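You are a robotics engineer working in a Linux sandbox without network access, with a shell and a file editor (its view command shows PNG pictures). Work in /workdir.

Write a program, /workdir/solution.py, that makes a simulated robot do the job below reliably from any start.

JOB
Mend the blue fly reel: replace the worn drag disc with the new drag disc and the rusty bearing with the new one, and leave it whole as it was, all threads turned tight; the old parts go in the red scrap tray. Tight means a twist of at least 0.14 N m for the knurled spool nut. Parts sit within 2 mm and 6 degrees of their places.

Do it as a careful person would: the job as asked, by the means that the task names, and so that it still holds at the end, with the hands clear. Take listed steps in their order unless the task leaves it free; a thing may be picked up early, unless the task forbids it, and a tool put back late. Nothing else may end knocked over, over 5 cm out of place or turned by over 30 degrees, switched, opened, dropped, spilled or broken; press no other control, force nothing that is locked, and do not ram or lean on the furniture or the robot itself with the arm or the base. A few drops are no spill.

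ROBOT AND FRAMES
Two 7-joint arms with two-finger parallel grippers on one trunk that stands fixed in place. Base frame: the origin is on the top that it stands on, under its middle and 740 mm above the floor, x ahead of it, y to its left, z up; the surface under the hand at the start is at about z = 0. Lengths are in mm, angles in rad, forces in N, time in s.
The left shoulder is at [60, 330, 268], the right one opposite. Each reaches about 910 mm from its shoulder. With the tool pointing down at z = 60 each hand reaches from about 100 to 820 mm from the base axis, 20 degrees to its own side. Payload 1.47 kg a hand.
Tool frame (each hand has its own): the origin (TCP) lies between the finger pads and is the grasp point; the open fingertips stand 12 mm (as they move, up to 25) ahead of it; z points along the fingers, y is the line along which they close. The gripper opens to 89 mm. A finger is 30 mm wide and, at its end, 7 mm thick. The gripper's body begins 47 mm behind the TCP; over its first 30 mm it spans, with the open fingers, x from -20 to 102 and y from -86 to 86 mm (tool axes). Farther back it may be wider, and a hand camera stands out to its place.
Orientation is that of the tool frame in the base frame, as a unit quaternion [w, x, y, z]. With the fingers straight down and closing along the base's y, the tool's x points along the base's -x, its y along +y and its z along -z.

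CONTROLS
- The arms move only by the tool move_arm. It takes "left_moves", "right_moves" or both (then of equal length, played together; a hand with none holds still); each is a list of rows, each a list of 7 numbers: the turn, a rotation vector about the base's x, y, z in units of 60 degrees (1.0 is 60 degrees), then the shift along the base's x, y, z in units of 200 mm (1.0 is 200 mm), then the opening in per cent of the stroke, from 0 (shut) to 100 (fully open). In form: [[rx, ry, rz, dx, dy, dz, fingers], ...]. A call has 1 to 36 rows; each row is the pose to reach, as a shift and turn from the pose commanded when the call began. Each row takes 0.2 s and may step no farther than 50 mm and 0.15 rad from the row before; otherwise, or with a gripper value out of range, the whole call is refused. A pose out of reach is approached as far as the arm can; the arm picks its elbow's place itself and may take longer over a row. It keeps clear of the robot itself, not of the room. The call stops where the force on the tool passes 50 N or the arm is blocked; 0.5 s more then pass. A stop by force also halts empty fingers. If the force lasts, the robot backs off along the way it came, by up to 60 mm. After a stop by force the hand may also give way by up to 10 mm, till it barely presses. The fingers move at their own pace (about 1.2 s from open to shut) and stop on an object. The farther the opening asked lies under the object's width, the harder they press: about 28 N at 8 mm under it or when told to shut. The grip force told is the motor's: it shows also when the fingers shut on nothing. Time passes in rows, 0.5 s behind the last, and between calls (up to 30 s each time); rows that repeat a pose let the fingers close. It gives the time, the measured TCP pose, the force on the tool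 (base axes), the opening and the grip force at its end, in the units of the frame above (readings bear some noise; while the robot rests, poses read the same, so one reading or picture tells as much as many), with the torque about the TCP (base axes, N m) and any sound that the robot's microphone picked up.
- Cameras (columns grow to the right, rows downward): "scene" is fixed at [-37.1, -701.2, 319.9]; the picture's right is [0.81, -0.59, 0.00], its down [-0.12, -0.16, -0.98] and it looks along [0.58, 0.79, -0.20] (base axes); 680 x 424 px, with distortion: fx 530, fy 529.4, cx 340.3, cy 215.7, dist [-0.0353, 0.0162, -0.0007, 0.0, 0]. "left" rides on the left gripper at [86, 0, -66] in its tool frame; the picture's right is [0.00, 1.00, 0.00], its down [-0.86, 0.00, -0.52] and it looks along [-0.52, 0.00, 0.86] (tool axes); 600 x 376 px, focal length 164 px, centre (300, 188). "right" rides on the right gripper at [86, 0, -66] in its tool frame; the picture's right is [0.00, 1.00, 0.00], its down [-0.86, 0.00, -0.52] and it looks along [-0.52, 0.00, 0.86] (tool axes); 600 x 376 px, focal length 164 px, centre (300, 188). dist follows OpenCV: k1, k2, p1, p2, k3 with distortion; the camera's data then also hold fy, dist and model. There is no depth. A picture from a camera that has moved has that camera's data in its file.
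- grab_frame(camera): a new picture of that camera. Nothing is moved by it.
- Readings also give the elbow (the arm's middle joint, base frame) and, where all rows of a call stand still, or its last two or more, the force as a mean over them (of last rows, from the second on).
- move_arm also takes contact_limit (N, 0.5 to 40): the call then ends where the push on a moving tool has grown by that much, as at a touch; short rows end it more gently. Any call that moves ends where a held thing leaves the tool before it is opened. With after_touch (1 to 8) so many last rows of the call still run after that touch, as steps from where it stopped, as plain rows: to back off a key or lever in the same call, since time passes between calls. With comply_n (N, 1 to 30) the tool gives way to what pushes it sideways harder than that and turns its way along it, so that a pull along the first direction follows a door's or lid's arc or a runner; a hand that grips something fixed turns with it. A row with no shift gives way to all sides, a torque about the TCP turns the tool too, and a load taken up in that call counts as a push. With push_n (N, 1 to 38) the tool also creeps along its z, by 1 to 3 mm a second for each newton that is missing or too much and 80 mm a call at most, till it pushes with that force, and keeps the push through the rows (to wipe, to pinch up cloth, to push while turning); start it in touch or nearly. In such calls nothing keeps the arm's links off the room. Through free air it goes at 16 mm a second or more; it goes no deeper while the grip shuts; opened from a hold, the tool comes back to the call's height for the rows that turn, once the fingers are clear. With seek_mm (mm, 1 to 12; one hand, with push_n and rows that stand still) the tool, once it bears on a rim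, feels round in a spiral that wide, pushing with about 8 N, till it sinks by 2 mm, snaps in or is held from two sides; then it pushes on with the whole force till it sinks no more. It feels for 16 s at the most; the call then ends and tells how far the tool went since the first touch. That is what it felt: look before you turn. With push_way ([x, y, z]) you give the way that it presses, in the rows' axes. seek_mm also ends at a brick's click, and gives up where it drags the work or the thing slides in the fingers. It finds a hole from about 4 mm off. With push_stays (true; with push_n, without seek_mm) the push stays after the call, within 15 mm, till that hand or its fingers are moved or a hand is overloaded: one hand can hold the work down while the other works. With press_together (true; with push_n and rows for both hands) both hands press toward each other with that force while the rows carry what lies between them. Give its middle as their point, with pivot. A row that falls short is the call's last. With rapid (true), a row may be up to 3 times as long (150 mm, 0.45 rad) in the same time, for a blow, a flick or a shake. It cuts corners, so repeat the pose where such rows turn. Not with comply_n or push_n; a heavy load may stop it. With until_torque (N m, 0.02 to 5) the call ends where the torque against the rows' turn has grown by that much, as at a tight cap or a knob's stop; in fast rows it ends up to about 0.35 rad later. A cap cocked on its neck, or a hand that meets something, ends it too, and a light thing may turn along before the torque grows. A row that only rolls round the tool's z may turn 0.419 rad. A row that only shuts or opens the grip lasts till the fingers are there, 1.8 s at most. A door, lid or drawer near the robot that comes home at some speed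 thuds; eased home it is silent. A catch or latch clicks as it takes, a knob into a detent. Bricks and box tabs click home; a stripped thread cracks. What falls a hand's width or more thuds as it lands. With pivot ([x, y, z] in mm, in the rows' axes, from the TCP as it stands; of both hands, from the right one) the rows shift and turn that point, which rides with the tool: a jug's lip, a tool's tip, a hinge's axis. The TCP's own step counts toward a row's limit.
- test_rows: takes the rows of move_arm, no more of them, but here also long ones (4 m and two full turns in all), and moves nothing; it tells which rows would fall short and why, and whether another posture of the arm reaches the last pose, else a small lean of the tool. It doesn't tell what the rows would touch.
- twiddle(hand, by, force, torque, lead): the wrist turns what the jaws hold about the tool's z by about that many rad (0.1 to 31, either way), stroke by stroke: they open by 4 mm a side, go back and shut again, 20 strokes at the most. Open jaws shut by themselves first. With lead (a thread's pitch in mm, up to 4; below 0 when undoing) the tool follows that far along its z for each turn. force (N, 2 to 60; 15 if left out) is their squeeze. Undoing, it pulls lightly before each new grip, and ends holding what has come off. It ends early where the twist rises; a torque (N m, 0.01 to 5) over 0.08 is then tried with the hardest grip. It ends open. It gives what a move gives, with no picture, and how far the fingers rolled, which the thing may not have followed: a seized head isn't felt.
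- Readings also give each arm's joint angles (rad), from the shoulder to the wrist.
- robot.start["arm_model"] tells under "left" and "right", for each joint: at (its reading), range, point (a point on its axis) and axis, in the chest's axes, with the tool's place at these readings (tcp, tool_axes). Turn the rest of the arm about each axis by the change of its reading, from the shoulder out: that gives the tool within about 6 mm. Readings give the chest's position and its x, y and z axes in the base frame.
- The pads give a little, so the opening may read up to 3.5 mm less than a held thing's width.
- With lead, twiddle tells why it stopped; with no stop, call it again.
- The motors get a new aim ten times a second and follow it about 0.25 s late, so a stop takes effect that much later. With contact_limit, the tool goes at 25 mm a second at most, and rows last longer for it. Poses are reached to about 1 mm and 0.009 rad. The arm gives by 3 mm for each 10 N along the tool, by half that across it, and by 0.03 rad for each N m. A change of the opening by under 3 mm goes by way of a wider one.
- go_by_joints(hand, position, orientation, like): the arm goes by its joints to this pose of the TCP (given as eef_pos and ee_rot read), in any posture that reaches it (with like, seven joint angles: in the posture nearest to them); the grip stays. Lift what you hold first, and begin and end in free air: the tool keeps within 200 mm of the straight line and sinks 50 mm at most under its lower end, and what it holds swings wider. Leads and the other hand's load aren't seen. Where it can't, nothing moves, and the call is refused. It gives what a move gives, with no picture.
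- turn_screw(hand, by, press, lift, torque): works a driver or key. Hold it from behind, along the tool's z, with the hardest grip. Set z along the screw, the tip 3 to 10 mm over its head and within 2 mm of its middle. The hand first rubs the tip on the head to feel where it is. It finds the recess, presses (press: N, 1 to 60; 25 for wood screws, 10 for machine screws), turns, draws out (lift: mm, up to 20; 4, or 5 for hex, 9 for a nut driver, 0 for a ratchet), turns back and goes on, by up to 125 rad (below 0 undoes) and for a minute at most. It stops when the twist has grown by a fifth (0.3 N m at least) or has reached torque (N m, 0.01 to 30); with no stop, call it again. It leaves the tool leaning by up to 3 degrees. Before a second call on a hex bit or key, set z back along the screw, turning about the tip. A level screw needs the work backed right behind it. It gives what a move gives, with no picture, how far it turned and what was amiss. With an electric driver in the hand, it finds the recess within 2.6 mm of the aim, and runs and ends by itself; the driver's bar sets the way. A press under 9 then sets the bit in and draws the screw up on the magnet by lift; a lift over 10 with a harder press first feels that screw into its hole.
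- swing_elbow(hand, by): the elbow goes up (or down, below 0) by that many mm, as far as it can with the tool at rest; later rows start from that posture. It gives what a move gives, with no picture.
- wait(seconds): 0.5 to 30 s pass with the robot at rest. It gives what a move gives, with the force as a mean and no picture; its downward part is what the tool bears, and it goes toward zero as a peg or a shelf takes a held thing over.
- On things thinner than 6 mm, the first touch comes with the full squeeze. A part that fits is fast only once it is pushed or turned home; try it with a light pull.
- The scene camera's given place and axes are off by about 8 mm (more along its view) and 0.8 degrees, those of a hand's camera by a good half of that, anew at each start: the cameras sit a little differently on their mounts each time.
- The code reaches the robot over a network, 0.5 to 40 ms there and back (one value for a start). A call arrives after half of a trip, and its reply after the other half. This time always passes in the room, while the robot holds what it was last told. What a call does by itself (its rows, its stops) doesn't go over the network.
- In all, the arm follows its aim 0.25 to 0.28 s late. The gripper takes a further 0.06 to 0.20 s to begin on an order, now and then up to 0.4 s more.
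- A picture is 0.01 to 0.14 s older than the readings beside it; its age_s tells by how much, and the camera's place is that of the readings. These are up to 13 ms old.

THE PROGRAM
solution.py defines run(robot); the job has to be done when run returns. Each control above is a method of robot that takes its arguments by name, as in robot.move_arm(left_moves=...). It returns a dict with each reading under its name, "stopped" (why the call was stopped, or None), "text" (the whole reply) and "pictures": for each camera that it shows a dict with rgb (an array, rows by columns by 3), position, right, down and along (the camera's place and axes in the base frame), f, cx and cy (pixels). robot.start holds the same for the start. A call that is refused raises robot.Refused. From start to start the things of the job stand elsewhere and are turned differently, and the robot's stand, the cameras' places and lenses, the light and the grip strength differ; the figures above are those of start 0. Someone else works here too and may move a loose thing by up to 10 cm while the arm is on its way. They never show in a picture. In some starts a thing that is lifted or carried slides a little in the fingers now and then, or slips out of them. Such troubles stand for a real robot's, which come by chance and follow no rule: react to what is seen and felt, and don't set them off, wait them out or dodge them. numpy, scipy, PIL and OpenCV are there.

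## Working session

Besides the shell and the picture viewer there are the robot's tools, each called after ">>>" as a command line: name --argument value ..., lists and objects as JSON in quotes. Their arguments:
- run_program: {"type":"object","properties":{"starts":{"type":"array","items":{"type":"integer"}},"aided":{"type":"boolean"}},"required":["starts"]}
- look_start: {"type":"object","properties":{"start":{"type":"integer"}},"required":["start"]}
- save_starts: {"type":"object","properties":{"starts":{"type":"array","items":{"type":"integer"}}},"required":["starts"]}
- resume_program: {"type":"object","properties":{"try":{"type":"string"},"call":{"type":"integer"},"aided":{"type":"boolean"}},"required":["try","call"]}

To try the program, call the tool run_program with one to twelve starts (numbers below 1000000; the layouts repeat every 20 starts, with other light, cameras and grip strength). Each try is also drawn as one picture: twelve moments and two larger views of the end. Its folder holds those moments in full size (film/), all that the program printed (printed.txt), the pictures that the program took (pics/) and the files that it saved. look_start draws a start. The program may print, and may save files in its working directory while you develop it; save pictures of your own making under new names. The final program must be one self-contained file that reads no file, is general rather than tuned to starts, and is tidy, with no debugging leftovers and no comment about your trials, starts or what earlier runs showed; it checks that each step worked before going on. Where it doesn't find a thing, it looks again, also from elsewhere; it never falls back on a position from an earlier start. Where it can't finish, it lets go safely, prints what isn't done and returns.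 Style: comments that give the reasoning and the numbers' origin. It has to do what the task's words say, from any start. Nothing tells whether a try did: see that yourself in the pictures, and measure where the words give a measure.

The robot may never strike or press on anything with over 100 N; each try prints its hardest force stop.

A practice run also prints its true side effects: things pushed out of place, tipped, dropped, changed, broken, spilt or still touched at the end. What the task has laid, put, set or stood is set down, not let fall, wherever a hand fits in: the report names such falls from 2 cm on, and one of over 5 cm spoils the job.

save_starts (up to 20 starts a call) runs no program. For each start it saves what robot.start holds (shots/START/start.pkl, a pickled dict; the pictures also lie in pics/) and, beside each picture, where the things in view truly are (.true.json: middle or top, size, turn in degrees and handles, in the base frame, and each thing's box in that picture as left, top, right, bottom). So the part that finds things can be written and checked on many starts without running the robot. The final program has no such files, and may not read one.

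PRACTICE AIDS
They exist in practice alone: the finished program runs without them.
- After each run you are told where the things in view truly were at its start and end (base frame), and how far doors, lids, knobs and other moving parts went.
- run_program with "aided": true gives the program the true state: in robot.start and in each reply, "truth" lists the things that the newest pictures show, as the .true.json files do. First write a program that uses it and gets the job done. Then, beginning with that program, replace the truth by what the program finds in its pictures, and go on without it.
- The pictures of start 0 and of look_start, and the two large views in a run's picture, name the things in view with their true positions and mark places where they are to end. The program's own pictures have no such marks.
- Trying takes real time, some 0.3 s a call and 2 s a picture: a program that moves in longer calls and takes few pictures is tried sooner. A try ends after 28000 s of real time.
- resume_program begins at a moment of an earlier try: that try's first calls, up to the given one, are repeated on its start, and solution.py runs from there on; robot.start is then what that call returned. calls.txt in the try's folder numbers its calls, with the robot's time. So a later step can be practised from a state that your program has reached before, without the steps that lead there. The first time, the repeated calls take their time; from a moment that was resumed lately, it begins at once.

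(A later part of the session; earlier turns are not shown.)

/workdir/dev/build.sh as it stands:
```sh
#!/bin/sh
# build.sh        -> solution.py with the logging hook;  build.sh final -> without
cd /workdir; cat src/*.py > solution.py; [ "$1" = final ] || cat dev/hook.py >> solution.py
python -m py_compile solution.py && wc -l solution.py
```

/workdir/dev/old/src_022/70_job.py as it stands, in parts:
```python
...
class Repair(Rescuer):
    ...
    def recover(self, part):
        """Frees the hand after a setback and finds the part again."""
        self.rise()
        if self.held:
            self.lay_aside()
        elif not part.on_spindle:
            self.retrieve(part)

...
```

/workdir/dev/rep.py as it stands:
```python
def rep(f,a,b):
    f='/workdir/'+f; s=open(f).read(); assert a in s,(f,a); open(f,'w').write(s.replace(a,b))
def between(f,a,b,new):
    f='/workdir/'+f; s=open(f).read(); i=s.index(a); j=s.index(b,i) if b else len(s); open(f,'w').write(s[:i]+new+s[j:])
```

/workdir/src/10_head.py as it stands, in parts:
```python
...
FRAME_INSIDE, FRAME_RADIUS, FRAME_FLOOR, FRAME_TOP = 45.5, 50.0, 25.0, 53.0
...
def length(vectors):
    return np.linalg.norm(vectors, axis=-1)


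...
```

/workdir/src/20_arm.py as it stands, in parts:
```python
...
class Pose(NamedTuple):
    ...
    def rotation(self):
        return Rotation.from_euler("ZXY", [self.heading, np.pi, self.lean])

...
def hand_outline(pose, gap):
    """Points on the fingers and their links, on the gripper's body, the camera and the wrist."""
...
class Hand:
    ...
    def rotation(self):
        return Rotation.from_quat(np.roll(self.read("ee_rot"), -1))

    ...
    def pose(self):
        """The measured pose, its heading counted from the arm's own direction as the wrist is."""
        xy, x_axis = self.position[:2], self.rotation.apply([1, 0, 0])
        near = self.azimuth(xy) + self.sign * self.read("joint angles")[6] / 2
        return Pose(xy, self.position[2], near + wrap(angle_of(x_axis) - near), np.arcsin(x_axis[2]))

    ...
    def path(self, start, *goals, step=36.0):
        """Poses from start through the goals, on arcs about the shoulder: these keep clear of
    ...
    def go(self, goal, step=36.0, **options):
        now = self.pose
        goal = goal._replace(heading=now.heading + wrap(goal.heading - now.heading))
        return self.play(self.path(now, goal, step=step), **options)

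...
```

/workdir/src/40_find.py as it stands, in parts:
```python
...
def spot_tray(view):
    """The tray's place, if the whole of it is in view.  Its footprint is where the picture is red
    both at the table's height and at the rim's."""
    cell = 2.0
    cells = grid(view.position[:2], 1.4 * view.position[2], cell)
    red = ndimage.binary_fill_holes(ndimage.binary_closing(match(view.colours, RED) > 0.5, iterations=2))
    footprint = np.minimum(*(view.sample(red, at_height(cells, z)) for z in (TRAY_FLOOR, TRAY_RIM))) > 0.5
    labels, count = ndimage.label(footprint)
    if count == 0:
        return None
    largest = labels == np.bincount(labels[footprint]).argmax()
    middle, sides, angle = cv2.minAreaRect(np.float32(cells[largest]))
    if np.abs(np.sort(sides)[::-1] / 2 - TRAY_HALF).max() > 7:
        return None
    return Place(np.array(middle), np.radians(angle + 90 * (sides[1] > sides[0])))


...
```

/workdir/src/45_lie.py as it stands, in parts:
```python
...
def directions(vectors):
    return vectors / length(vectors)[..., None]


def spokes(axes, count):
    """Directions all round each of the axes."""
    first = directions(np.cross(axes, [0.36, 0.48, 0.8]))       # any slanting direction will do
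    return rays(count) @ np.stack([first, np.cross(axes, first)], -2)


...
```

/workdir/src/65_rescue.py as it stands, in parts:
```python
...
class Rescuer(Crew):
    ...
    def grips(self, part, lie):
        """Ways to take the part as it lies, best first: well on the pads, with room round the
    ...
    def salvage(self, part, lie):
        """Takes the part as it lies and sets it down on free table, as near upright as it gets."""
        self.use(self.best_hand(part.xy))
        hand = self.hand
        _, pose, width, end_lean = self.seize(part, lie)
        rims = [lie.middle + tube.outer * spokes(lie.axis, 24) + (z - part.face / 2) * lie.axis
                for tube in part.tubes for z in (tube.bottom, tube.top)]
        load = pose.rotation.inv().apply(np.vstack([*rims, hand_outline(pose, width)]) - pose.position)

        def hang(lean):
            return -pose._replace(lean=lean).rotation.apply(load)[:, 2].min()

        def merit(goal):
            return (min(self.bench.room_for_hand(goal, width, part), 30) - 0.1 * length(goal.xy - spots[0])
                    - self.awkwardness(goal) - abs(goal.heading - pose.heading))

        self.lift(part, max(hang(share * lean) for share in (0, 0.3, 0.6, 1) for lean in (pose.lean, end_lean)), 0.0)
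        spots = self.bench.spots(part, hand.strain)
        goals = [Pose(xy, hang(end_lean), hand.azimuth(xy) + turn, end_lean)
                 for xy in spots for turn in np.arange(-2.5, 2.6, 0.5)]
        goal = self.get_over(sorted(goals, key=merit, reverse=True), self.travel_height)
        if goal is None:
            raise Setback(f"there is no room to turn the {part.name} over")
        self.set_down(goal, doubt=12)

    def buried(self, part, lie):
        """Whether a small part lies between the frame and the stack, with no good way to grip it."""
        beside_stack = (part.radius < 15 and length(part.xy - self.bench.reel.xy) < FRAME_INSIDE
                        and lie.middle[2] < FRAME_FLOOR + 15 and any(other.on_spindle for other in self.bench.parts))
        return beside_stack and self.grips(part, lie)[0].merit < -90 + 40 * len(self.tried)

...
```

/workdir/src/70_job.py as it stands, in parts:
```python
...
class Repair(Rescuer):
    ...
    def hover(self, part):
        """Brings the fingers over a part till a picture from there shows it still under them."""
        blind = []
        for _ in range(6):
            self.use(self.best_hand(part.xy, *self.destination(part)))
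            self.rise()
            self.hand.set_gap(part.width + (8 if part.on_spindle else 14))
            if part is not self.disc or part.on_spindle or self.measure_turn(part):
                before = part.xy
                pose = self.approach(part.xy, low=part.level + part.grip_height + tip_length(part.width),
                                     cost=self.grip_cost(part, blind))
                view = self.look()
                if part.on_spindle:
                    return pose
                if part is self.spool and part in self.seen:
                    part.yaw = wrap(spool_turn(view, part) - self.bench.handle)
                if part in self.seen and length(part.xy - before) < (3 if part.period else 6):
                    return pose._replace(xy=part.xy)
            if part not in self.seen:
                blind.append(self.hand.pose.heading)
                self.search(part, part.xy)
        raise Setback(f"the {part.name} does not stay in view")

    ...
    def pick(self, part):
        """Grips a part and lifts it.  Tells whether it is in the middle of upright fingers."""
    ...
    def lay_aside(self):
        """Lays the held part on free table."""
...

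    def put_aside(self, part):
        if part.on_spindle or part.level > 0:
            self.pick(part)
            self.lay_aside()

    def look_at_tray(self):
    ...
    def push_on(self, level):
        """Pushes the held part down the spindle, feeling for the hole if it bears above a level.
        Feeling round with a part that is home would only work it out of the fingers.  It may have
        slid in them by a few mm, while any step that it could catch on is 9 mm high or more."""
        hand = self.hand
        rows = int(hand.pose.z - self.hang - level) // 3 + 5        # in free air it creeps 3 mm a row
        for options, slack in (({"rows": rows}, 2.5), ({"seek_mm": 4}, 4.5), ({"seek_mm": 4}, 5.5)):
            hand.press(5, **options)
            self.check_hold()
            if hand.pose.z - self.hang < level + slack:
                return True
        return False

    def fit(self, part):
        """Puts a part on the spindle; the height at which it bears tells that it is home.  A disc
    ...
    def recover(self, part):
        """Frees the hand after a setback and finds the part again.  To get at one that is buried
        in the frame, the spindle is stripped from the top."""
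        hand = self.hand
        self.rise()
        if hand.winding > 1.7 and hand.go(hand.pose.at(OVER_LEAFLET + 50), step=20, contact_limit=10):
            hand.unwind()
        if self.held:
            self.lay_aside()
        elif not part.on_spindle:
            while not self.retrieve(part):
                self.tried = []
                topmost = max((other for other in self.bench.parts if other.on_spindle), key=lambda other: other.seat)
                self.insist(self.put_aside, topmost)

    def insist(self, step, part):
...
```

```bash
cd /workdir && python - <<'E'
import sys; sys.path.insert(0,'dev')
from rep import *
rep('src/65_rescue.py','''        rims = [lie.middle + tube.outer * spokes(lie.axis, 24) + (z - part.face / 2) * lie.axis
                for tube in part.tubes for z in (tube.bottom, tube.top)]
        load = pose.rotation.inv().apply(np.vstack([*rims, hand_outline(pose, width)]) - pose.position)
''','''        rims = np.vstack([lie.middle + tube.outer * spokes(lie.axis, 24) + (z - part.face / 2) * lie.axis
                          for tube in part.tubes for z in (tube.bottom, tube.top)])
        load = pose.rotation.inv().apply(np.vstack([rims, hand_outline(pose, width)]) - pose.position)
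        inward = self.bench.reel.xy - part.xy
        overlap = length(rims[rims[:, 2] < FRAME_TOP - 6, :2] - self.bench.reel.xy).max(initial=0) - FRAME_INSIDE + 2
        if length(inward) < FRAME_INSIDE and overlap > 0:       # it would catch under the frame's top ring
            hand.go(pose._replace(xy=pose.xy + overlap * directions(inward), z=pose.z + 2), step=2, contact_limit=5)
''')
between('src/65_rescue.py','    def buried(self','        for _ in range(6):\n            lie = self.locate','''    def hindrance(self, part, lie):
        """The part to move first if a small one has no good grip: the top of the stack if it lies
        between that and the frame, or else its neighbour on the table."""
        in_frame = length(part.xy - self.bench.reel.xy) < FRAME_INSIDE and lie.middle[2] < FRAME_FLOOR + 15
        near = [other for other in self.bench.parts if other is not part and (
            in_frame if other.on_spindle else other.level == 0 and length(other.xy - part.xy) < other.radius + 24)]
        if near and part.radius < 15 and self.grips(part, lie)[0].merit < -90 + 40 * len(self.tried):
            return max(near, key=lambda other: (other.on_spindle, other.seat))
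        return None

    def retrieve(self, part):
        """Goes on till the part lies flat on the table or in the tray, with room for the fingers;
        or gives another part that has to be moved first."""
''')
rep('src/65_rescue.py','''                return True
            if self.buried(part, lie):
                return False
            self.salvage''','''                return None
            if hindrance := self.hindrance(part, lie):
                return hindrance
            self.salvage''')
rep('src/70_job.py','''    def put_aside(self, part):
        if part.on_spindle or part.level > 0:
            self.pick(part)
            self.lay_aside()
''','''    def shift(self, part):
        self.pick(part)
        self.lay_aside()

    def put_aside(self, part):
        if part.on_spindle or part.level > 0:
            self.shift(part)
''')
rep('src/70_job.py','''        """Frees the hand after a setback and finds the part again.  To get at one that is buried
        in the frame, the spindle is stripped from the top."""''','''        """Frees the hand after a setback and finds the part again."""''')
rep('src/70_job.py','''            while not self.retrieve(part):
                self.tried = []
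                topmost = max((other for other in self.bench.parts if other.on_spindle), key=lambda other: other.seat)
                self.insist(self.put_aside, topmost)
''','''            for _ in self.stack:
                hindrance = self.retrieve(part)
                if not hindrance:
                    break
                self.tried = []
                self.insist(self.shift, hindrance)
''')
E
dev/build.sh; python --version; cat src/30_view.py src/40_find.py src/45_lie.py
```

```text
1970 solution.py
Python 3.13.15
# -------------------------------------------------------------------------------------- pictures

class View:
    """A hand camera's picture.  Its colours are kept as logarithms relative to the table nearby,
    which takes out light and colour cast: lightness, warmth (red over blue) and greenness."""

    def __init__(self, picture, hand):
        self.hand, self.picture = hand, picture
        self.rgb = np.asarray(picture["rgb"], np.float32)
        axes = np.array([picture["right"], picture["down"], picture["along"]], float).T
        self.given_axes = Rotation.from_matrix(axes).as_matrix()
        self.centre = np.array([picture["cx"], picture["cy"]]) - 0.5
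        red, green, blue = np.log(self.rgb + 6).transpose(2, 0, 1)
        self.colours = np.dstack([(red + green + blue) / 3, red - blue, green - (red + blue) / 2])
        self.glare = np.float32(self.rgb[..., 1] > 248)
        self.table = self.bare_table()
        self.warmth = cv2.GaussianBlur(red - blue, (0, 0), 2.0)
        weight = self.table[..., None] + np.float32(1e-6)
        sums = np.dstack([self.colours * weight, weight])
        sums = ndimage.uniform_filter(sums, (91, 91, 1)) + 0.05 * sums.mean((0, 1))
        self.colours -= sums[..., :3] / sums[..., 3:]

    def bare_table(self):
        """The pixels of the table: large, smooth and grey.  Paper is greyish too, but it is cut
        into small pieces by its print, and lighter."""
        smooth = cv2.GaussianBlur(self.colours, (0, 0), 1.3)
        slope = np.sqrt(sum(np.gradient(smooth, axis=k) ** 2 for k in (0, 1)).sum(-1))
        light, warm, green = smooth.transpose(2, 0, 1)
        grey = (slope < 0.035) & (np.abs(warm - 0.15) < 0.32) & (np.abs(green) < 0.1) & (light > 3.5)
        grey[305:] = False            # the gripper's own grey body
        labels, count = ndimage.label(ndimage.binary_opening(grey, iterations=2))
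        if count == 0:
            return labels > 0
        sizes = np.bincount(labels.ravel())
        lightness = np.bincount(labels.ravel(), light.ravel()) / np.maximum(sizes, 1)
        sizes[0] = 0
        return ((sizes > 6000) & (np.abs(lightness - lightness[sizes.argmax()]) < 0.3))[labels]

    @property
    def position(self):
        return self.picture["position"] + self.given_axes @ self.hand.mount[:3]

    def project(self, points):
        """Columns and rows of points; far outside the picture for points behind the camera."""
        axes = self.given_axes @ cv2.Rodrigues(self.hand.mount[3:])[0]
        seen = (points - self.position) @ axes
        ahead = seen[..., 2:]
        return np.where(ahead > 1, self.centre + self.picture["f"] * seen[..., :2] / np.maximum(ahead, 1), -1e4)

    def shows(self, point):
        return (np.abs(self.project(point) - self.centre) < self.centre - 15).all()

    def pixel_size(self, point):
        return np.maximum((point - self.position) @ self.given_axes[:, 2], 60.0) / self.picture["f"]

    def sample(self, image, points):
        """The image's values at a two-dimensional array of points."""
        return sample_pixels(image, self.project(points))

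    def coloured(self, band, points):
        """How well each of the points shows a band's colour."""
        return np.maximum(match(self.sample(self.colours, points), band.colour),
                          band.shiny * self.sample(self.glare, points))


def match(colours, colour):
    """How well each of the colours fits a range of colour, from 0 to 1."""
    low, high = np.float32(colour).T
    inside = np.minimum(colours - low, high - colours) / np.float32([0.2, 0.15, 0.06])
    return np.clip(inside.min(-1) + 0.5, 0, 1)


def sample_pixels(image, pixels):
    return cv2.remap(np.float32(image), np.float32(np.clip(pixels, -1e4, 1e4)), None, cv2.INTER_LINEAR)


def grid(middle, half, cell):
    """A square of xy points; its rows run along x and its columns along y."""
    steps = np.arange(-int(half / cell), int(half / cell) + 1) * cell
    return middle + np.stack(np.meshgrid(steps, steps, indexing="ij"), -1)


def rays(count):
    return unit(np.arange(count) * 2 * np.pi / count)


def ring_mean(field, inner, outer, cell):
    """For each cell of a grid, the field's mean over a ring round it."""
    radii = length(grid(0.0, outer + cell, cell))
    kernel = np.clip(np.minimum(radii - inner, outer - radii) / cell + 0.5, 0, 1)
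    return cv2.filter2D(field, -1, kernel / kernel.sum(), borderType=cv2.BORDER_CONSTANT)


def board_outline(count=24):
    """Points on the edge of the board's top, in the reel's frame, and their outward directions."""
    corners = np.array([(BOARD_FRONT, -1), (BOARD_BACK, -1), (BOARD_BACK, 1), (BOARD_FRONT, 1)])
    corners[:, 1] *= BOARD_HALF_WIDTH
    sides = np.roll(corners, -1, 0) - corners
    points = (corners[:, None] + np.linspace(0.04, 0.96, count)[:, None] * sides[:, None]).reshape(-1, 2)
    outward = np.repeat(turned(sides / length(sides)[:, None], -np.pi / 2), count, 0)
    open_to_view = (outward[:, 0] < 0.5) | (np.abs(points[:, 1]) > 60)      # the block hides the rest
    return points[open_to_view], outward[open_to_view]


def spot_reel(view):
    """The reel to a few mm, and a merit: a blue nut, with wood and then table round it."""
    cell = 3.0
    cells = grid(view.position[:2], 1.4 * view.position[2], cell)
    wood = match(view.colours, WOOD)
    blue = view.sample(match(view.colours, BLUE), at_height(cells, REEL_TOP - 5))
    merit = ((ring_mean(blue, 0, 13, cell) - ring_mean(blue, 20, 32, cell))
             * ring_mean(view.sample(wood, at_height(cells, BOARD_TOP)), 60, 85, cell)
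             * ring_mean(view.sample(view.table, at_height(cells, 0.0)), 110, 130, cell))
    nut = cells.reshape(-1, 2)[merit.argmax()]
    # The nut stands off the board's middle, so the board's outline gives the reel's turn.
    points, outward = board_outline()
    middles = grid(nut, 9.0, 1.5).reshape(-1, 1, 2)
    rated = []
    for yaw in np.radians(np.arange(-180, 180, 2)):
        inside, outside = (view.sample(wood, at_height(middles + turned(points + k * outward, yaw), BOARD_TOP))
                           for k in (-3, 3))
        step = (inside - outside).mean(1)
        rated.append((step.max(), Place(middles[step.argmax(), 0], yaw)))
    return best(rated)


def trace_reel(view, reel, reach):
    """Finds the board's edge and the spool's blue line within reach pixels of where they belong.
    Gives their points in the reel's frame, the pixels found, and the directions across them."""
    steps = np.arange(-reach - 2, reach + 2.1, 0.25)
    woodiness = view.rgb[..., 0] - 0.5 * view.rgb[..., 2]
    redness = np.log(view.rgb[..., 0] + 8)
    found = []
    for (points, outward), z, image, order in ((board_outline(), BOARD_TOP, -woodiness, 1),
                                               ((SPOOL_RING * rays(48), rays(48)), SPOOL_FACE, redness, 2)):
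        pixels, beside = (view.project(at_height(reel.to_base(p), z))
                          for p in (points, points + 0.1 * turned(outward, np.pi / 2)))
        across = turned(beside - pixels, np.pi / 2) / length(beside - pixels)[:, None]
        profiles = sample_pixels(image, pixels[:, None] + steps[:, None] * across[:, None])
        strength = ndimage.gaussian_filter1d(profiles, 3, order=order)
        peak = strength[:, 8:-8].argmax(1) + 8
        before, top, after = (strength[np.arange(len(peak)), peak + k] for k in (-1, 0, 1))
        offset = steps[peak] + 0.125 * (before - after) / np.minimum(before - 2 * top + after, -1e-9)
        clear = (top >= np.maximum(before, after)) & (top > 0.3 * np.median(top))
        found.append((at_height(points, z)[clear], (pixels + offset[:, None] * across)[clear], across[clear]))
    return [np.concatenate(column) for column in zip(*found)]


def calibrate(hand, views):
    """Fits the reel's place and the camera's mount to views from several sides.  A wrong mount
    makes the reel seem to move with the hand, which is what tells the two apart.  Gives the place
    and the typical misfit in pixels."""
    def misfits(values):
        hand.mount = values[3:] * MOUNT_SPREAD
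        reel = Place(values[:2], values[2])
        return np.concatenate([
            ((view.project(at_height(reel.to_base(points[:, :2]), points[:, 2])) - pixels) * across).sum(1)
            for view, (points, pixels, across) in zip(views, traces)] + [0.2 * values[3:]])

    places = [spot_reel(view)[1] for view in views]
    values = np.array([*places[0].xy, places[0].yaw, *hand.mount / MOUNT_SPREAD])
    for reach in (5, 3, 2, 1.5):
        traces = [trace_reel(view, place, reach) for view, place in zip(views, places)]
        values = least_squares(misfits, values, loss="soft_l1" if reach == 5 else "cauchy",
                               f_scale=reach / 8, x_scale="jac").x
        places = [Place(values[:2], values[2])] * len(views)
    return places[0], np.median(np.abs(misfits(values)))


def spot_tray(view):
    """The tray's place, if the whole of it is in view.  Its footprint is where the picture is red
    both at the table's height and at the rim's."""
    cell = 2.0
    cells = grid(view.position[:2], 1.4 * view.position[2], cell)
    red = ndimage.binary_fill_holes(ndimage.binary_closing(match(view.colours, RED) > 0.5, iterations=2))
    footprint = np.minimum(*(view.sample(red, at_height(cells, z)) for z in (TRAY_FLOOR, TRAY_RIM))) > 0.5
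    labels, count = ndimage.label(footprint)
    if count == 0:
        return None
    largest = labels == np.bincount(labels[footprint]).argmax()
    middle, sides, angle = cv2.minAreaRect(np.float32(cells[largest]))
    if np.abs(np.sort(sides)[::-1] / 2 - TRAY_HALF).max() > 7:
        return None
    return Place(np.array(middle), np.radians(angle + 90 * (sides[1] > sides[0])))


def edge_steps(view, part, feet, askew=0.0, beyond=0.0):
    """The colour steps across a part's outline and rings, if its underside were at each of the
    feet.  The outline is, on each side, the edge that the camera sees farthest out."""
    around, edges, middle = rays(48), np.array(part.outline), feet.mean(0)
    camera = view.position - middle
    outermost = edges[((edges[:, :1] - around @ camera[:2]) / (camera[2] - edges[:, 1:])).argmax(0)]
    circles = [at_height(outermost[:, :1] * around, outermost[:, 1])]
    circles += [at_height(radius * around, part.face) for radius in (edges[-1, 0], *part.rings)]
    pixel = view.pixel_size(middle)
    step = at_height(0.7 * pixel * turned(around, askew), 0.0)
    origins = feet[:, None] + at_height(beyond * pixel * around, 0.0)
    return np.stack([length(view.sample(view.rgb, origins + circle + step)
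                            - view.sample(view.rgb, origins + circle - step)) for circle in circles], 1)


def fit_part(view, part, foot, reach):
    """Shifts a part's foot sideways by up to reach, till its edges fit."""
    coarse = 0.7 * view.pixel_size(foot)
    for half, cell in ((reach, coarse), (coarse, coarse / 6)):
        feet = foot + at_height(grid(0.0, half, cell).reshape(-1, 2), 0.0)
        foot = feet[np.sqrt(edge_steps(view, part, feet) + 5).mean((1, 2)).argmax()]
    return foot


def likeness(view, part, foot, sectors=slice(0, 4)):
    """From 0 to 1: how much of a round outline shows there, with the part's colours inside it and,
    if it lies on the table, grey outside.  Corners and shadows pass for half of a part, so of
    eight sectors the four worst count, unless others are asked for."""
    def shares(band, z):
        points = foot + at_height(np.linspace(*band.radii, 5)[:, None, None] * rays(48), z)
        return view.coloured(band, points).reshape(5, 8, 6).mean((0, 2)) / band.cover

    across, along, farther = (edge_steps(view, part, foot[None], *how)[0, 0]
                              for how in ((0.0, 0.0), (np.pi / 2, 0.0), (0.0, 2.0)))
    merits = np.clip((across - np.maximum(1.2 * along, 0.8 * farther)) / 4, 0, 1).reshape(8, 6).mean(1)
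    for band in part.bands:
        merits *= np.minimum(shares(band, part.face), 1)
    if foot[2] == 0:
        beside = part.radius + part.face / 2
        merits *= min(shares(Band(GREY, (beside + 2, beside + 10), 0.6), 0.0).mean(), 1)
    return float(np.sort(merits)[sectors].mean())


def spot_part(view, part, level_at):
    """The places in view that look most like the part, each as its likeness and its foot."""
    cell = max(1.5, view.position[2] / 200)
    cells = grid(view.position[:2], 1.4 * view.position[2], cell)
    level = level_at(cells)
    band = part.bands[0]
    coloured = view.coloured(band, at_height(cells, level + part.face))
    merit = ring_mean(coloured, *band.radii, cell) - ring_mean(coloured, part.radius + 2, part.radius + 9, cell)
    # A part on the table has table round it, unlike its picture on the leaflet.
    bare = ring_mean(view.sample(view.table, at_height(cells, 0.0)), part.radius + 14, part.radius + 26, cell)
    merit[(level == 0) & (bare < 0.4)] = 0
    peaks = np.argwhere((merit == ndimage.maximum_filter(merit, int(2 * part.radius / cell))) & (merit > 0.12))
    feet = [fit_part(view, part, at_height(cells[peak], level[peak]), 3 + part.radius / 6)
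            for peak in sorted(map(tuple, peaks), key=lambda peak: -merit[peak])[:5]]
    return sorted(((likeness(view, part, foot), foot) for foot in feet), key=lambda pair: -pair[0])


def square_turn(view, disc):
    """The direction of the sides of a disc's square hole.  The hole's corners reach into the
    steel hub, four times in a round."""
    angles = np.arange(72) * 2 * np.pi / 72
    hole, corners, hub = (view.sample(view.rgb[..., 2], disc.foot + at_height(
        np.linspace(*radii, 6)[:, None, None] * unit(angles), 7.0)) for radii in ((1, 4.5), (6.5, 9), (9, 10)))
    wave = (corners * np.exp(4j * angles)).mean() * np.sign(hub.mean() - hole.mean())
    return np.angle(wave) / 4


def spool_turn(view, spool):
    """The direction of the spool's black handle, which has the brass counterweight opposite."""
    angles = np.radians(np.arange(360))
    across = np.linspace(-3, 3, 5)[:, None, None]
    weight = view.sample(view.colours[..., 2], spool.foot + at_height(
        -(HANDLE_ORBIT + across) * unit(angles), spool.face + 3)).mean(0)
    handle = np.mean([view.sample(view.colours[..., 0], spool.foot + at_height(
        (HANDLE_ORBIT + across) * unit(angles), spool.face + up)) for up in (4, 10, 16)], (0, 1))
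    return angles[ndimage.gaussian_filter1d(3 * weight - handle, 4, mode="wrap").argmax()]


# ------------------------------------------------------------------------- parts that lie anyhow

SURE_LIE = 0.18               # the part itself gets a merit of 0.2 to 1, other shapes under 0.15


class Lie(NamedTuple):
    """How a part lies, and how well the pictures agree with that."""
    merit: float
    middle: np.ndarray        # halfway between its underside and its face
    axis: np.ndarray


def directions(vectors):
    return vectors / length(vectors)[..., None]


def spokes(axes, count):
    """Directions all round each of the axes."""
    first = directions(np.cross(axes, [0.36, 0.48, 0.8]))       # any slanting direction will do
    return rays(count) @ np.stack([first, np.cross(axes, first)], -2)


def edge_field(view, blur):
    """Per pixel, a vector at twice the angle of the colour's slope.  Its length is about one on
    any edge that stands out from the grain, however faint or strong."""
    logs = cv2.GaussianBlur(np.log(view.rgb + 25), (0, 0), 0.6)
    squares = (np.gradient(logs, axis=1) + 1j * np.gradient(logs, axis=0)) ** 2
    field = squares.sum(-1) / (2 * ndimage.gaussian_filter(np.abs(squares).sum(-1), 1.5) + 0.002)
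    return ndimage.gaussian_filter(np.dstack([field.real, field.imag]), (blur, blur, 0)) * np.hypot(1, blur)


def lie_merits(clues, part, bench, middles, axes):
    """How well pictures agree with the part lying with each of the middles and axes: the share of
    its circles that shows, with its colour inside.  Arrays run over guesses, circles and points;
    directions in a picture are complex numbers."""
    around = spokes(axes, 20)[:, None]
    middles, axes = middles[:, None, None], axes[:, None, None]
    radii, heights = part.edges.T[..., None]
    points = middles + radii[..., None] * around + (heights[..., None] - part.face / 2) * axes
    facets = directions(np.diff([part.edges[0] * [0, 1], *part.edges, part.edges[-1] * [0, 1]], axis=0)).T[..., None]
    ring = radii < part.outline[:, 0].min()
    total = witnesses = 0.0
    for view, field, colours in clues:
        # A point counts by its length in the picture: fully on the silhouette, by half on a crease.
        # The rings on a face run together at a flat angle, so there they count for little.
        sight = directions(view.position - points)
        out, up = (sight * around).sum(-1), (sight * axes).sum(-1)
        facing = np.array([out * rise - up * run for run, rise in (facets[:, :-1], facets[:, 1:])])
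        pixels = view.project(points)
        chords = (np.roll(pixels, 1, 2) - np.roll(pixels, -1, 2)) @ [1, 1j] + 1e-6
        weights = np.abs(chords) * np.clip(6 * facing.max(0), 0, 1) * np.where(facing.min(0) > 0, 0.5, 1)
        weights *= np.sqrt(part.radius / radii) * np.where(ring, np.minimum(1.4 * np.abs(up), 1) ** 2, 1)
        # A ring that is missing counts against the guess, which tells the two faces apart.
        slopes = sample_pixels(field, pixels.reshape(len(pixels), -1, 2)).reshape(pixels.shape) @ [1, 1j]
        shown = weights * (np.clip(-(slopes * chords.conj() / chords).real, -0.3, 1) - 0.25 * ring)
        # What shows on one side only counts for less, or any straight edge would do; so does what
        # runs in one direction only, if there is no colour to know the part by.
        outward = directions(pixels - view.project(middles) + 1e-6) @ [1, 1j]
        across = 1j * chords / np.abs(chords)
        across *= np.sign((across * outward.conj()).real)
        lopsided, parallel = (np.abs((shown * across ** k).sum((1, 2))) for k in (1, 2))
        evidence = shown.sum((1, 2)) - 0.5 * lopsided - 0.4 * parallel * (part.sides[1] is METAL)
        girth = np.sqrt(np.maximum((weights * ~ring).sum((1, 2)), 1)
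                        * 4 * np.pi * part.radius / view.pixel_size(middles[:, 0, 0]))
        side = np.sign(up[:, :1, :1, None])
        face = middles + 0.7 * part.radius * around + 0.4 * side * part.face * axes
        underside, top = view.sample(colours, face[:, 0]).mean(1).T
        coloured = np.minimum(0.2 + np.where(side.ravel() > 0, top, underside), 1)
        unhidden = bench.clearance(middles[:, 0] + sight[:, 0, :1] * [[25], [45]], part).min(1) > -2
        total += unhidden * coloured * evidence / girth
        witnesses += unhidden
    # The part is neither sunk into other things nor afloat in the air.
    clearance = bench.clearance(points[:, :, ::2], part)
    sunk, afloat = np.clip(-1 - clearance, 0, 2).mean((1, 2)), np.maximum(clearance.min((1, 2)) - 5, 0) / 10
    return total / np.maximum(witnesses, 0.65 * len(clues)) * np.maximum(1 - sunk - afloat, 0.25)


def find_lie(views, part, around, reach, bench, ruled_out):
    """How the part lies within reach of a place.  Guesses are drawn where it could rest and where
    its colour and some edge show.  The best of them are bred, in ever sharper pictures."""
    random, count = np.random.default_rng(0), 16000
    colours = [np.dstack([np.maximum(match(view.colours, side), view.glare) * ~view.table for side in part.sides])
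               for view in views]
    xy = around + random.uniform(-reach, reach, (300, 400, 2))
    low, high = (bench.relief(xy, part, within) for within in (-5, part.radius))
    middles = at_height(xy, random.uniform(low + part.face / 2 - 2, high + part.radius))
    chance = 1e-9 + np.all([bench.lookup(bench.from_tall, xy) > 0,
                            *(length(xy - place) > 35 for place in ruled_out)], 0)
    for view, colour in zip(views, colours):
        size = 0.5 * part.radius / view.pixel_size(at_height(around, 0.0))
        coloured, edged = (ndimage.gaussian_filter(sign, size)
                           for sign in (colour.max(-1), length(edge_field(view, 0.0)) ** 2))
        chance *= (view.sample(coloured * np.minimum(edged, 0.03), middles) + 1e-3) ** (3 / len(views))
    middles = random.choice(middles.reshape(-1, 3), count, p=(chance / chance.sum()).ravel())
    axes = directions(random.normal(size=middles.shape))
    for blur, keep, young, spread in ((1.5, count, 1, 0), (1.5, 500, 12, 2.5), (1, 160, 20, 2), (1, 50, 30, 1.5),
                                      (0.5, 20, 50, 1), (0, 8, 80, 0.6), (0, 3, 100, 0.3), (0, 1, 100, 0.15)):
        clues = [(view, edge_field(view, blur), colour) for view, colour in zip(views, colours)]
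        shifts, tips = spread * random.normal(size=(2, keep, young, 3))
        shifts[:, 0] = tips[:, 0] = 0
        middles = middles[:keep, None] + shifts
        axes = directions(axes[:keep, None] + 1.5 * tips / part.radius)
        axes[:, 1::4] *= -1
        batches = zip(*(np.array_split(a.reshape(-1, 3), keep * young // 500 + 1) for a in (middles, axes)))
        merits = np.concatenate([lie_merits(clues, part, bench, *batch) for batch in batches]).reshape(keep, young)
        order = np.argsort(-merits.max(1))
        middles, axes = (a[order, merits.argmax(1)[order]] for a in (middles, axes))
    return Lie(merits.max(), middles[0], axes[0])
```

```bash
cd /workdir && dev/build.sh; (echo '_FIRST=[0,0,1,2,2,3,4,5,6,7,7,8]; _PER=1; _RANGE=(5,110)'; cat dev/inject.py) >> solution.py; grep -n "extract_stack" dev/inject.py | cut -c1-80
```

```text
1970 solution.py
7:    if control=='move_arm' and rp.held and _INJ['left']>0 and 'push_n' not in 
```

>>> run_program --starts '[227,229,247,249,223,226,222,238,243,246,220,221]' --aided true

```text
start 227: the program ran to its end; ended at 1645 s after 846 calls; force stops 0; side effects: none; picture: runs/034_start227/film.png
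truly, at the start (base frame, mm): new drag disc middle [692.0, -156.0, 5.0], turned -63.0 degrees; new bearing middle [682.0, 201.0, 4.0], turned 44.0 degrees; reel spool middle [500.0, 48.0, 52.0], turned 0.0 degrees; knurled spool nut middle [500.0, 48.0, 72.0], turned 0.0 degrees; red scrap tray top [200.0, 148.0, 4.0], turned -3.0 degrees; reel leaflet middle [529.0, 353.0, 133.0], turned -1.0 degrees; scrap tray middle [200.0, 148.0, 11.0], turned -3.0 degrees
truly, at the end (base frame, mm): reel spool middle [500.0, 48.0, 52.0], turned -2.0 degrees; knurled spool nut middle [500.0, 48.0, 72.0], turned 111.0 degrees; worn drag disc middle [184.0, 150.0, 9.0], turned 8.0 degrees; rusty bearing middle [234.0, 147.0, 8.0], turned 90.0 degrees; red scrap tray top [200.0, 148.0, 4.0], turned -3.0 degrees; reel leaflet middle [529.0, 353.0, 133.0], turned -1.0 degrees
Trying again: the worn drag disc has left the fingers.
Trying again: the worn drag disc has left the fingers.
Trying again: the new bearing has left the fingers.
Trying again: the spool has left the fingers.
Trying again: the spool nut has left the fingers.
Trying again: the spool nut has not taken the thread.
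The reel is mended and the old parts are in the tray.

start 229: the program ran to its end; ended at 58 s after 25 calls; force stops 0; side effects: none; picture: runs/034_start229/film.png
truly, at the start (base frame, mm): new drag disc middle [536.0, -94.0, 5.0], turned -89.0 degrees; new bearing middle [735.0, -30.0, 4.0], turned -24.0 degrees; reel spool middle [500.0, 48.0, 52.0], turned 0.0 degrees; knurled spool nut middle [500.0, 48.0, 72.0], turned 0.0 degrees; red scrap tray top [200.0, 148.0, 4.0], turned -3.0 degrees; reel leaflet middle [425.0, 336.0, 133.0], turned 2.0 degrees; scrap tray middle [200.0, 148.0, 11.0], turned -3.0 degrees
truly, at the end (base frame, mm): new drag disc middle [536.0, -94.0, 5.0], turned -89.0 degrees; new bearing middle [735.0, -30.0, 4.0], turned -24.0 degrees; reel spool middle [500.0, 48.0, 52.0], turned 0.0 degrees; knurled spool nut middle [500.0, 48.0, 72.0], turned 0.0 degrees; red scrap tray top [200.0, 148.0, 4.0], turned -3.0 degrees; reel leaflet middle [425.0, 336.0, 133.0], turned 2.0 degrees
Stopped: the left hand cannot get to [ -459. -1312.]. Not done: take off the spool nut, take off the spool, scrap the rusty bearing, take off the clutch plate, scrap the worn drag disc, fit the new drag disc, fit the clutch plate, fit the new bearing, fit the spool, tighten the spool nut, turn back the spool.

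start 247: the program ran to its end; ended at 1002 s after 504 calls; force stops 0; side effects: none; picture: runs/034_start247/film.png
truly, at the start (base frame, mm): new drag disc middle [692.0, -156.0, 5.0], turned -63.0 degrees; new bearing middle [682.0, 201.0, 4.0], turned 44.0 degrees; reel spool middle [500.0, 48.0, 52.0], turned 0.0 degrees; knurled spool nut middle [500.0, 48.0, 72.0], turned 0.0 degrees; red scrap tray top [200.0, 148.0, 4.0], turned -3.0 degrees; reel leaflet middle [529.0, 353.0, 133.0], turned -2.0 degrees; scrap tray middle [200.0, 148.0, 11.0], turned -3.0 degrees
truly, at the end (base frame, mm): new drag disc middle [692.0, -156.0, 5.0], turned -63.0 degrees; clutch plate middle [438.0, -30.0, 7.0], turned -114.0 degrees; new bearing middle [682.0, 201.0, 4.0], turned 44.0 degrees; reel spool middle [500.0, -90.0, 24.0], turned 0.0 degrees; knurled spool nut middle [361.0, 50.0, 6.0], turned 90.0 degrees; worn drag disc middle [500.0, 48.0, 30.0], turned 0.0 degrees; rusty bearing middle [235.0, 148.0, 8.0], turned -45.0 degrees; red scrap tray top [200.0, 148.0, 4.0], turned -3.0 degrees; reel leaflet middle [529.0, 353.0, 133.0], turned -2.0 degrees
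Trying again: the rusty bearing has left the fingers.
Trying again: the rusty bearing has left the fingers.
Trying again: the clutch plate has left the fingers.
Trying again: the fingers met something on their way down.
Trying again: the fingers met something on their way down.
Trying again: the fingers met something on their way down.
Trying again: the fingers did not close on the clutch plate.
Trying again: the fingers met something on their way down.
Trying again: the fingers did not close on the clutch plate.
Stopped: no attempt with the clutch plate worked. Not done: take off the clutch plate, scrap the worn drag disc, fit the new drag disc, fit the clutch plate, fit the new bearing, fit the spool, tighten the spool nut, turn back the spool.

start 249: the program ran to its end; ended at 1377 s after 684 calls; force stops 0; side effects: none; picture: runs/034_start249/film.png
truly, at the start (base frame, mm): new drag disc middle [536.0, -94.0, 5.0], turned -89.0 degrees; new bearing middle [735.0, -30.0, 4.0], turned -24.0 degrees; reel spool middle [500.0, 48.0, 52.0], turned 0.0 degrees; knurled spool nut middle [500.0, 48.0, 72.0], turned 0.0 degrees; red scrap tray top [200.0, 148.0, 4.0], turned -3.0 degrees; reel leaflet middle [425.0, 336.0, 133.0], turned 2.0 degrees; scrap tray middle [200.0, 148.0, 11.0], turned -3.0 degrees
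truly, at the end (base frame, mm): new drag disc middle [500.0, 47.0, 30.0], turned -90.0 degrees; new bearing middle [500.0, 48.0, 49.0], turned 0.0 degrees; reel spool middle [500.0, 48.0, 52.0], turned -1.0 degrees; knurled spool nut middle [500.0, 48.0, 72.0], turned 104.0 degrees; worn drag disc middle [181.0, 148.0, 9.0], turned -56.0 degrees; rusty bearing middle [233.0, 147.0, 8.0], turned 120.0 degrees; red scrap tray top [200.0, 148.0, 4.0], turned -3.0 degrees; reel leaflet middle [425.0, 336.0, 133.0], turned 2.0 degrees
Trying again: the new bearing has left the fingers.
Trying again: the spool has left the fingers.
Trying again: the fingers did not close on the spool nut.
Trying again: the spool nut has left the fingers.
Trying again: the spool nut has not taken the thread.
The reel is mended and the old parts are in the tray.

start 223: the program ran to its end; ended at 2224 s after 1173 calls; force stops 0; side effects: none; picture: runs/034_start223/film.png
truly, at the start (base frame, mm): new drag disc middle [19.0, -103.0, 5.0], turned -53.0 degrees; new bearing middle [57.0, -206.0, 4.0], turned -110.0 degrees; reel spool middle [148.0, 0.0, 52.0], turned -90.0 degrees; knurled spool nut middle [148.0, 0.0, 72.0], turned -90.0 degrees; red scrap tray top [248.0, 300.0, 4.0], turned -93.0 degrees; reel leaflet middle [416.0, -17.0, 133.0], turned -100.0 degrees; reel oil bottle middle [478.0, -520.0, 48.0], turned -90.0 degrees; scrap tray middle [248.0, 300.0, 11.0], turned -93.0 degrees
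truly, at the end (base frame, mm): new drag disc middle [148.0, 0.0, 30.0], turned -90.0 degrees; clutch plate middle [148.0, 0.0, 40.0], turned -109.0 degrees; new bearing middle [57.0, -206.0, 4.0], turned -110.0 degrees; reel spool middle [256.0, 142.0, 24.0], turned 34.0 degrees; knurled spool nut middle [138.0, 138.0, 6.0], turned 103.0 degrees; worn drag disc middle [249.0, 318.0, 9.0], turned -180.0 degrees; rusty bearing middle [249.0, 267.0, 8.0], turned 17.0 degrees; red scrap tray top [248.0, 300.0, 4.0], turned -93.0 degrees; reel leaflet middle [416.0, -17.0, 133.0], turned -100.0 degrees
Trying again: the spool nut has left the fingers.
Trying again: the spool has left the fingers.
Trying again: the rusty bearing has left the fingers.
Trying again: the left hand cannot get to [245. 267.].
Trying again: the clutch plate has left the fingers.
Trying again: the clutch plate has left the fingers.
Trying again: the worn drag disc has left the fingers.
Trying again: the new drag disc has left the fingers.
Trying again: the clutch plate has left the fingers.
Trying again: the left hand cannot get to [  58. -207.].
Trying again: the fingers did not close on the new bearing.
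Stopped: row 1 steps farther than a row can; nothing moved. Not done: fit the new bearing, fit the spool, tighten the spool nut, turn back the spool.
The hand could not be cleared: row 1 steps farther than a row can; nothing moved.

start 226: the program ran to its end; ended at 1760 s after 786 calls; force stops 0; side effects: none; picture: runs/034_start226/film.png
truly, at the start (base frame, mm): new drag disc middle [153.0, -232.0, 5.0], turned -149.0 degrees; new bearing middle [258.0, -230.0, 4.0], turned -36.0 degrees; reel spool middle [148.0, -50.0, 52.0], turned -90.0 degrees; knurled spool nut middle [148.0, -50.0, 72.0], turned -90.0 degrees; red scrap tray top [248.0, 250.0, 4.0], turned -93.0 degrees; reel oil bottle middle [478.0, -570.0, 48.0], turned -90.0 degrees; reel leaflet middle [401.0, -141.0, 133.0], turned -92.0 degrees; reel cleaner bottle middle [498.0, -660.0, 70.0], turned -90.0 degrees
truly, at the end (base frame, mm): reel spool middle [148.0, -50.0, 52.0], turned -92.0 degrees; knurled spool nut middle [61.0, 0.0, 6.0], turned -144.0 degrees; worn drag disc middle [247.0, 268.0, 9.0], turned 75.0 degrees; rusty bearing middle [245.0, 217.0, 8.0], turned 75.0 degrees; red scrap tray top [248.0, 250.0, 4.0], turned -93.0 degrees; reel leaflet middle [418.0, -137.0, 133.0], turned -97.0 degrees
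Trying again: the spool has left the fingers.
Trying again: the spool nut has left the fingers.
Trying again: the fingers met something on their way down.
Trying again: the fingers met something on their way down.
Trying again: the fingers met something on their way down.
Trying again: the fingers did not close on the spool nut.
Trying again: the fingers did not close on the spool nut.
Trying again: the left hand cannot get at the spool nut.
Stopped: no attempt with the spool nut worked. Not done: tighten the spool nut, turn back the spool.

start 222: the program ran to its end; ended at 1457 s after 699 calls; force stops 0; side effects: none; picture: runs/034_start222/film.png
truly, at the start (base frame, mm): new drag disc middle [197.0, -309.0, 5.0], turned -26.0 degrees; new bearing middle [12.0, -176.0, 4.0], turned -146.0 degrees; reel spool middle [198.0, -100.0, 52.0], turned -90.0 degrees; knurled spool nut middle [198.0, -100.0, 72.0], turned -90.0 degrees; red scrap tray top [298.0, 200.0, 4.0], turned -93.0 degrees; reel leaflet middle [479.0, -121.0, 133.0], turned -93.0 degrees; reel oil bottle middle [528.0, -620.0, 48.0], turned -90.0 degrees; scrap tray middle [298.0, 200.0, 11.0], turned -93.0 degrees
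truly, at the end (base frame, mm): reel spool middle [198.0, -100.0, 52.0], turned -90.0 degrees; knurled spool nut middle [198.0, -100.0, 72.0], turned -70.0 degrees; worn drag disc middle [299.0, 217.0, 9.0], turned 60.0 degrees; rusty bearing middle [296.0, 166.0, 8.0], turned -180.0 degrees; red scrap tray top [298.0, 200.0, 4.0], turned -93.0 degrees
Trying again: the clutch plate has left the fingers.
Trying again: the new bearing has left the fingers.
Trying again: the spool has left the fingers.
Trying again: the spool nut has left the fingers.
The reel is mended and the old parts are in the tray.

start 238: the program ran to its end; ended at 2821 s after 3411 calls; force stops 0; side effects: service spool is still touched; picture: runs/034_start238/film.png
truly, at the start (base frame, mm): new bearing middle [215.0, -99.0, 4.0], turned -77.0 degrees; reel spool middle [198.0, 50.0, 52.0], turned -90.0 degrees; knurled spool nut middle [198.0, 50.0, 72.0], turned -90.0 degrees; red scrap tray top [298.0, 350.0, 4.0], turned -93.0 degrees; reel leaflet middle [446.0, -48.0, 133.0], turned -101.0 degrees; scrap tray middle [298.0, 350.0, 11.0], turned -93.0 degrees
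truly, at the end (base frame, mm): new drag disc middle [198.0, 50.0, 30.0], turned 3.0 degrees; clutch plate middle [198.0, 50.0, 40.0], turned -91.0 degrees; new bearing middle [198.0, 50.0, 49.0], turned -77.0 degrees; reel spool middle [129.0, -210.0, 61.0], turned 28.0 degrees; knurled spool nut middle [159.0, -80.0, 6.0], turned -75.0 degrees; worn drag disc middle [299.0, 333.0, 9.0], turned -90.0 degrees; rusty bearing middle [301.0, 383.0, 8.0], turned -75.0 degrees; red scrap tray top [298.0, 350.0, 4.0], turned -93.0 degrees; reel leaflet middle [446.0, -48.0, 133.0], turned -101.0 degrees
Trying again: the right hand cannot get to [  30. -135.].
Trying again: the spool has left the fingers.
Trying again: the left hand cannot get at the spool.
Trying again: the fingers met something on their way down.
Trying again: the fingers met something on their way down.
Trying again: the fingers met something on their way down.
Trying again: there is no room to turn the spool over.
Stopped: there is no place to lay the spool down. Not done: fit the spool, tighten the spool nut, turn back the spool.
The hand could not be cleared: there is no place to lay the spool down.

start 243: the program ran to its end; ended at 3635 s after 2840 calls; force stops 1, the hardest at 50 N; side effects: service disc is still touched; picture: runs/034_start243/film.png
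truly, at the start (base frame, mm): new drag disc middle [19.0, -103.0, 5.0], turned -53.0 degrees; new bearing middle [57.0, -206.0, 4.0], turned -110.0 degrees; reel spool middle [148.0, 0.0, 52.0], turned -90.0 degrees; knurled spool nut middle [148.0, 0.0, 72.0], turned -90.0 degrees; red scrap tray top [248.0, 300.0, 4.0], turned -93.0 degrees; reel leaflet middle [416.0, -17.0, 133.0], turned -100.0 degrees; scrap tray middle [248.0, 300.0, 11.0], turned -93.0 degrees
truly, at the end (base frame, mm): new drag disc middle [263.0, -220.0, 47.0], turned -139.0 degrees; clutch plate middle [151.0, 140.0, 6.0], turned 95.0 degrees; new bearing middle [149.0, -126.0, 4.0], turned 101.0 degrees; reel spool middle [260.0, 150.0, 24.0], turned -90.0 degrees; knurled spool nut middle [164.0, -192.0, 6.0], turned -24.0 degrees; worn drag disc middle [250.0, 316.0, 9.0], turned 106.0 degrees; rusty bearing middle [244.0, 266.0, 8.0], turned -137.0 degrees; red scrap tray top [248.0, 300.0, 4.0], turned -93.0 degrees; reel leaflet middle [439.0, -29.0, 133.0], turned -94.0 degrees; reel oil bottle middle [478.0, -520.0, 48.0], turned -90.0 degrees
Trying again: the rusty bearing has left the fingers.
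Trying again: the clutch plate has left the fingers.
Trying again: the worn drag disc has left the fingers.
Trying again: the left hand cannot get to [245. 266.].
Trying again: the new drag disc has left the fingers.
Trying again: the clutch plate has left the fingers.
Trying again: the new bearing has left the fingers.
Trying again: the fingers did not close on the new bearing.
Trying again: the clutch plate has left the fingers.
Trying again: the fingers did not close on the new drag disc.
Trying again: the new bearing has left the fingers.
Trying again: the new drag disc has left the fingers.
Trying again: the left hand was held up on its way.
Stopped: there is no place to lay the new drag disc down. Not done: fit the new bearing, fit the spool, tighten the spool nut, turn back the spool.
The hand could not be cleared: there is no place to lay the new drag disc down.

start 246: the program ran to its end; ended at 2993 s after 1729 calls; force stops 0; side effects: none; picture: runs/034_start246/film.png
truly, at the start (base frame, mm): new drag disc middle [154.0, -232.0, 5.0], turned -149.0 degrees; new bearing middle [258.0, -230.0, 4.0], turned -36.0 degrees; reel spool middle [148.0, -50.0, 52.0], turned -90.0 degrees; knurled spool nut middle [148.0, -50.0, 72.0], turned -90.0 degrees; red scrap tray top [248.0, 250.0, 4.0], turned -93.0 degrees; reel leaflet middle [401.0, -140.0, 133.0], turned -92.0 degrees; scrap tray middle [248.0, 250.0, 11.0], turned -93.0 degrees
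truly, at the end (base frame, mm): reel spool middle [148.0, -50.0, 52.0], turned -91.0 degrees; knurled spool nut middle [148.0, -50.0, 72.0], turned 67.0 degrees; worn drag disc middle [247.0, 262.0, 9.0], turned 115.0 degrees; rusty bearing middle [241.0, 211.0, 8.0], turned 74.0 degrees; red scrap tray top [246.0, 245.0, 4.0], turned -95.0 degrees; reel leaflet middle [414.0, -142.0, 133.0], turned -95.0 degrees
Trying again: the clutch plate has left the fingers.
Trying again: the clutch plate has left the fingers.
Trying again: the worn drag disc has left the fingers.
Trying again: the worn drag disc does not stay upright.
Trying again: the new drag disc has left the fingers.
Trying again: the new drag disc has left the fingers.
Trying again: the clutch plate has left the fingers.
Trying again: the new bearing has left the fingers.
Trying again: the spool has left the fingers.
Trying again: the spool nut has left the fingers.
The reel is mended and the old parts are in the tray.

start 220: the program ran to its end; ended at 2174 s after 1108 calls; force stops 0; side effects: none; picture: runs/034_start220/film.png
truly, at the start (base frame, mm): new drag disc middle [364.0, -241.0, 5.0], turned -158.0 degrees; new bearing middle [354.0, 125.0, 4.0], turned -43.0 degrees; reel spool middle [348.0, 0.0, 52.0], turned -90.0 degrees; knurled spool nut middle [348.0, 0.0, 72.0], turned -90.0 degrees; red scrap tray top [448.0, 300.0, 4.0], turned -93.0 degrees; scrap tray middle [448.0, 300.0, 11.0], turned -93.0 degrees; reel leaflet middle [598.0, -26.0, 133.0], turned -80.0 degrees
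truly, at the end (base frame, mm): new drag disc middle [348.0, 0.0, 30.0], turned -180.0 degrees; clutch plate middle [348.0, 0.0, 40.0], turned -92.0 degrees; new bearing middle [353.0, 40.0, 37.0], turned -22.0 degrees; reel spool middle [210.0, 0.0, 24.0], turned -90.0 degrees; knurled spool nut middle [351.0, -140.0, 6.0], turned -16.0 degrees; worn drag disc middle [452.0, 317.0, 9.0], turned 152.0 degrees; rusty bearing middle [448.0, 266.0, 8.0], turned -73.0 degrees; red scrap tray top [448.0, 300.0, 4.0], turned -93.0 degrees
Trying again: the worn drag disc has left the fingers.
Trying again: the new drag disc has left the fingers.
Trying again: the clutch plate has left the fingers.
Trying again: the new bearing has left the fingers.
Trying again: the fingers did not close on the new bearing.
Trying again: the fingers did not close on the new bearing.
Trying again: the fingers met something on their way down.
Trying again: the fingers met something on their way down.
Trying again: the fingers did not close on the new bearing.
Trying again: the fingers met something on their way down.
Stopped: no attempt with the new bearing worked. Not done: fit the new bearing, fit the spool, tighten the spool nut, turn back the spool.

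start 221: the program ran to its end; ended at 1172 s after 597 calls; force stops 0; side effects: none; picture: runs/034_start221/film.png
truly, at the start (base frame, mm): new drag disc middle [225.0, -166.0, 5.0], turned -175.0 degrees; new bearing middle [218.0, -255.0, 4.0], turned -37.0 degrees; reel spool middle [248.0, 0.0, 52.0], turned -90.0 degrees; knurled spool nut middle [248.0, 0.0, 72.0], turned -90.0 degrees; red scrap tray top [348.0, 300.0, 4.0], turned -93.0 degrees; reel leaflet middle [499.0, -112.0, 133.0], turned -80.0 degrees; scrap tray middle [348.0, 300.0, 11.0], turned -93.0 degrees
truly, at the end (base frame, mm): new drag disc middle [248.0, 0.0, 30.0], turned 180.0 degrees; clutch plate middle [248.0, 0.0, 40.0], turned -90.0 degrees; new bearing middle [248.0, 0.0, 49.0], turned -123.0 degrees; reel spool middle [295.0, -222.0, 48.0], turned -17.0 degrees; knurled spool nut middle [300.0, -140.0, 6.0], turned -45.0 degrees; worn drag disc middle [350.0, 318.0, 9.0], turned -48.0 degrees; rusty bearing middle [347.0, 266.0, 8.0], turned -75.0 degrees; red scrap tray top [348.0, 301.0, 4.0], turned -93.0 degrees
Trying again: the new bearing has left the fingers.
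Trying again: the spool has left the fingers.
Stopped: the spool is nowhere to be seen. Not done: fit the spool, tighten the spool nut, turn back the spool.
```

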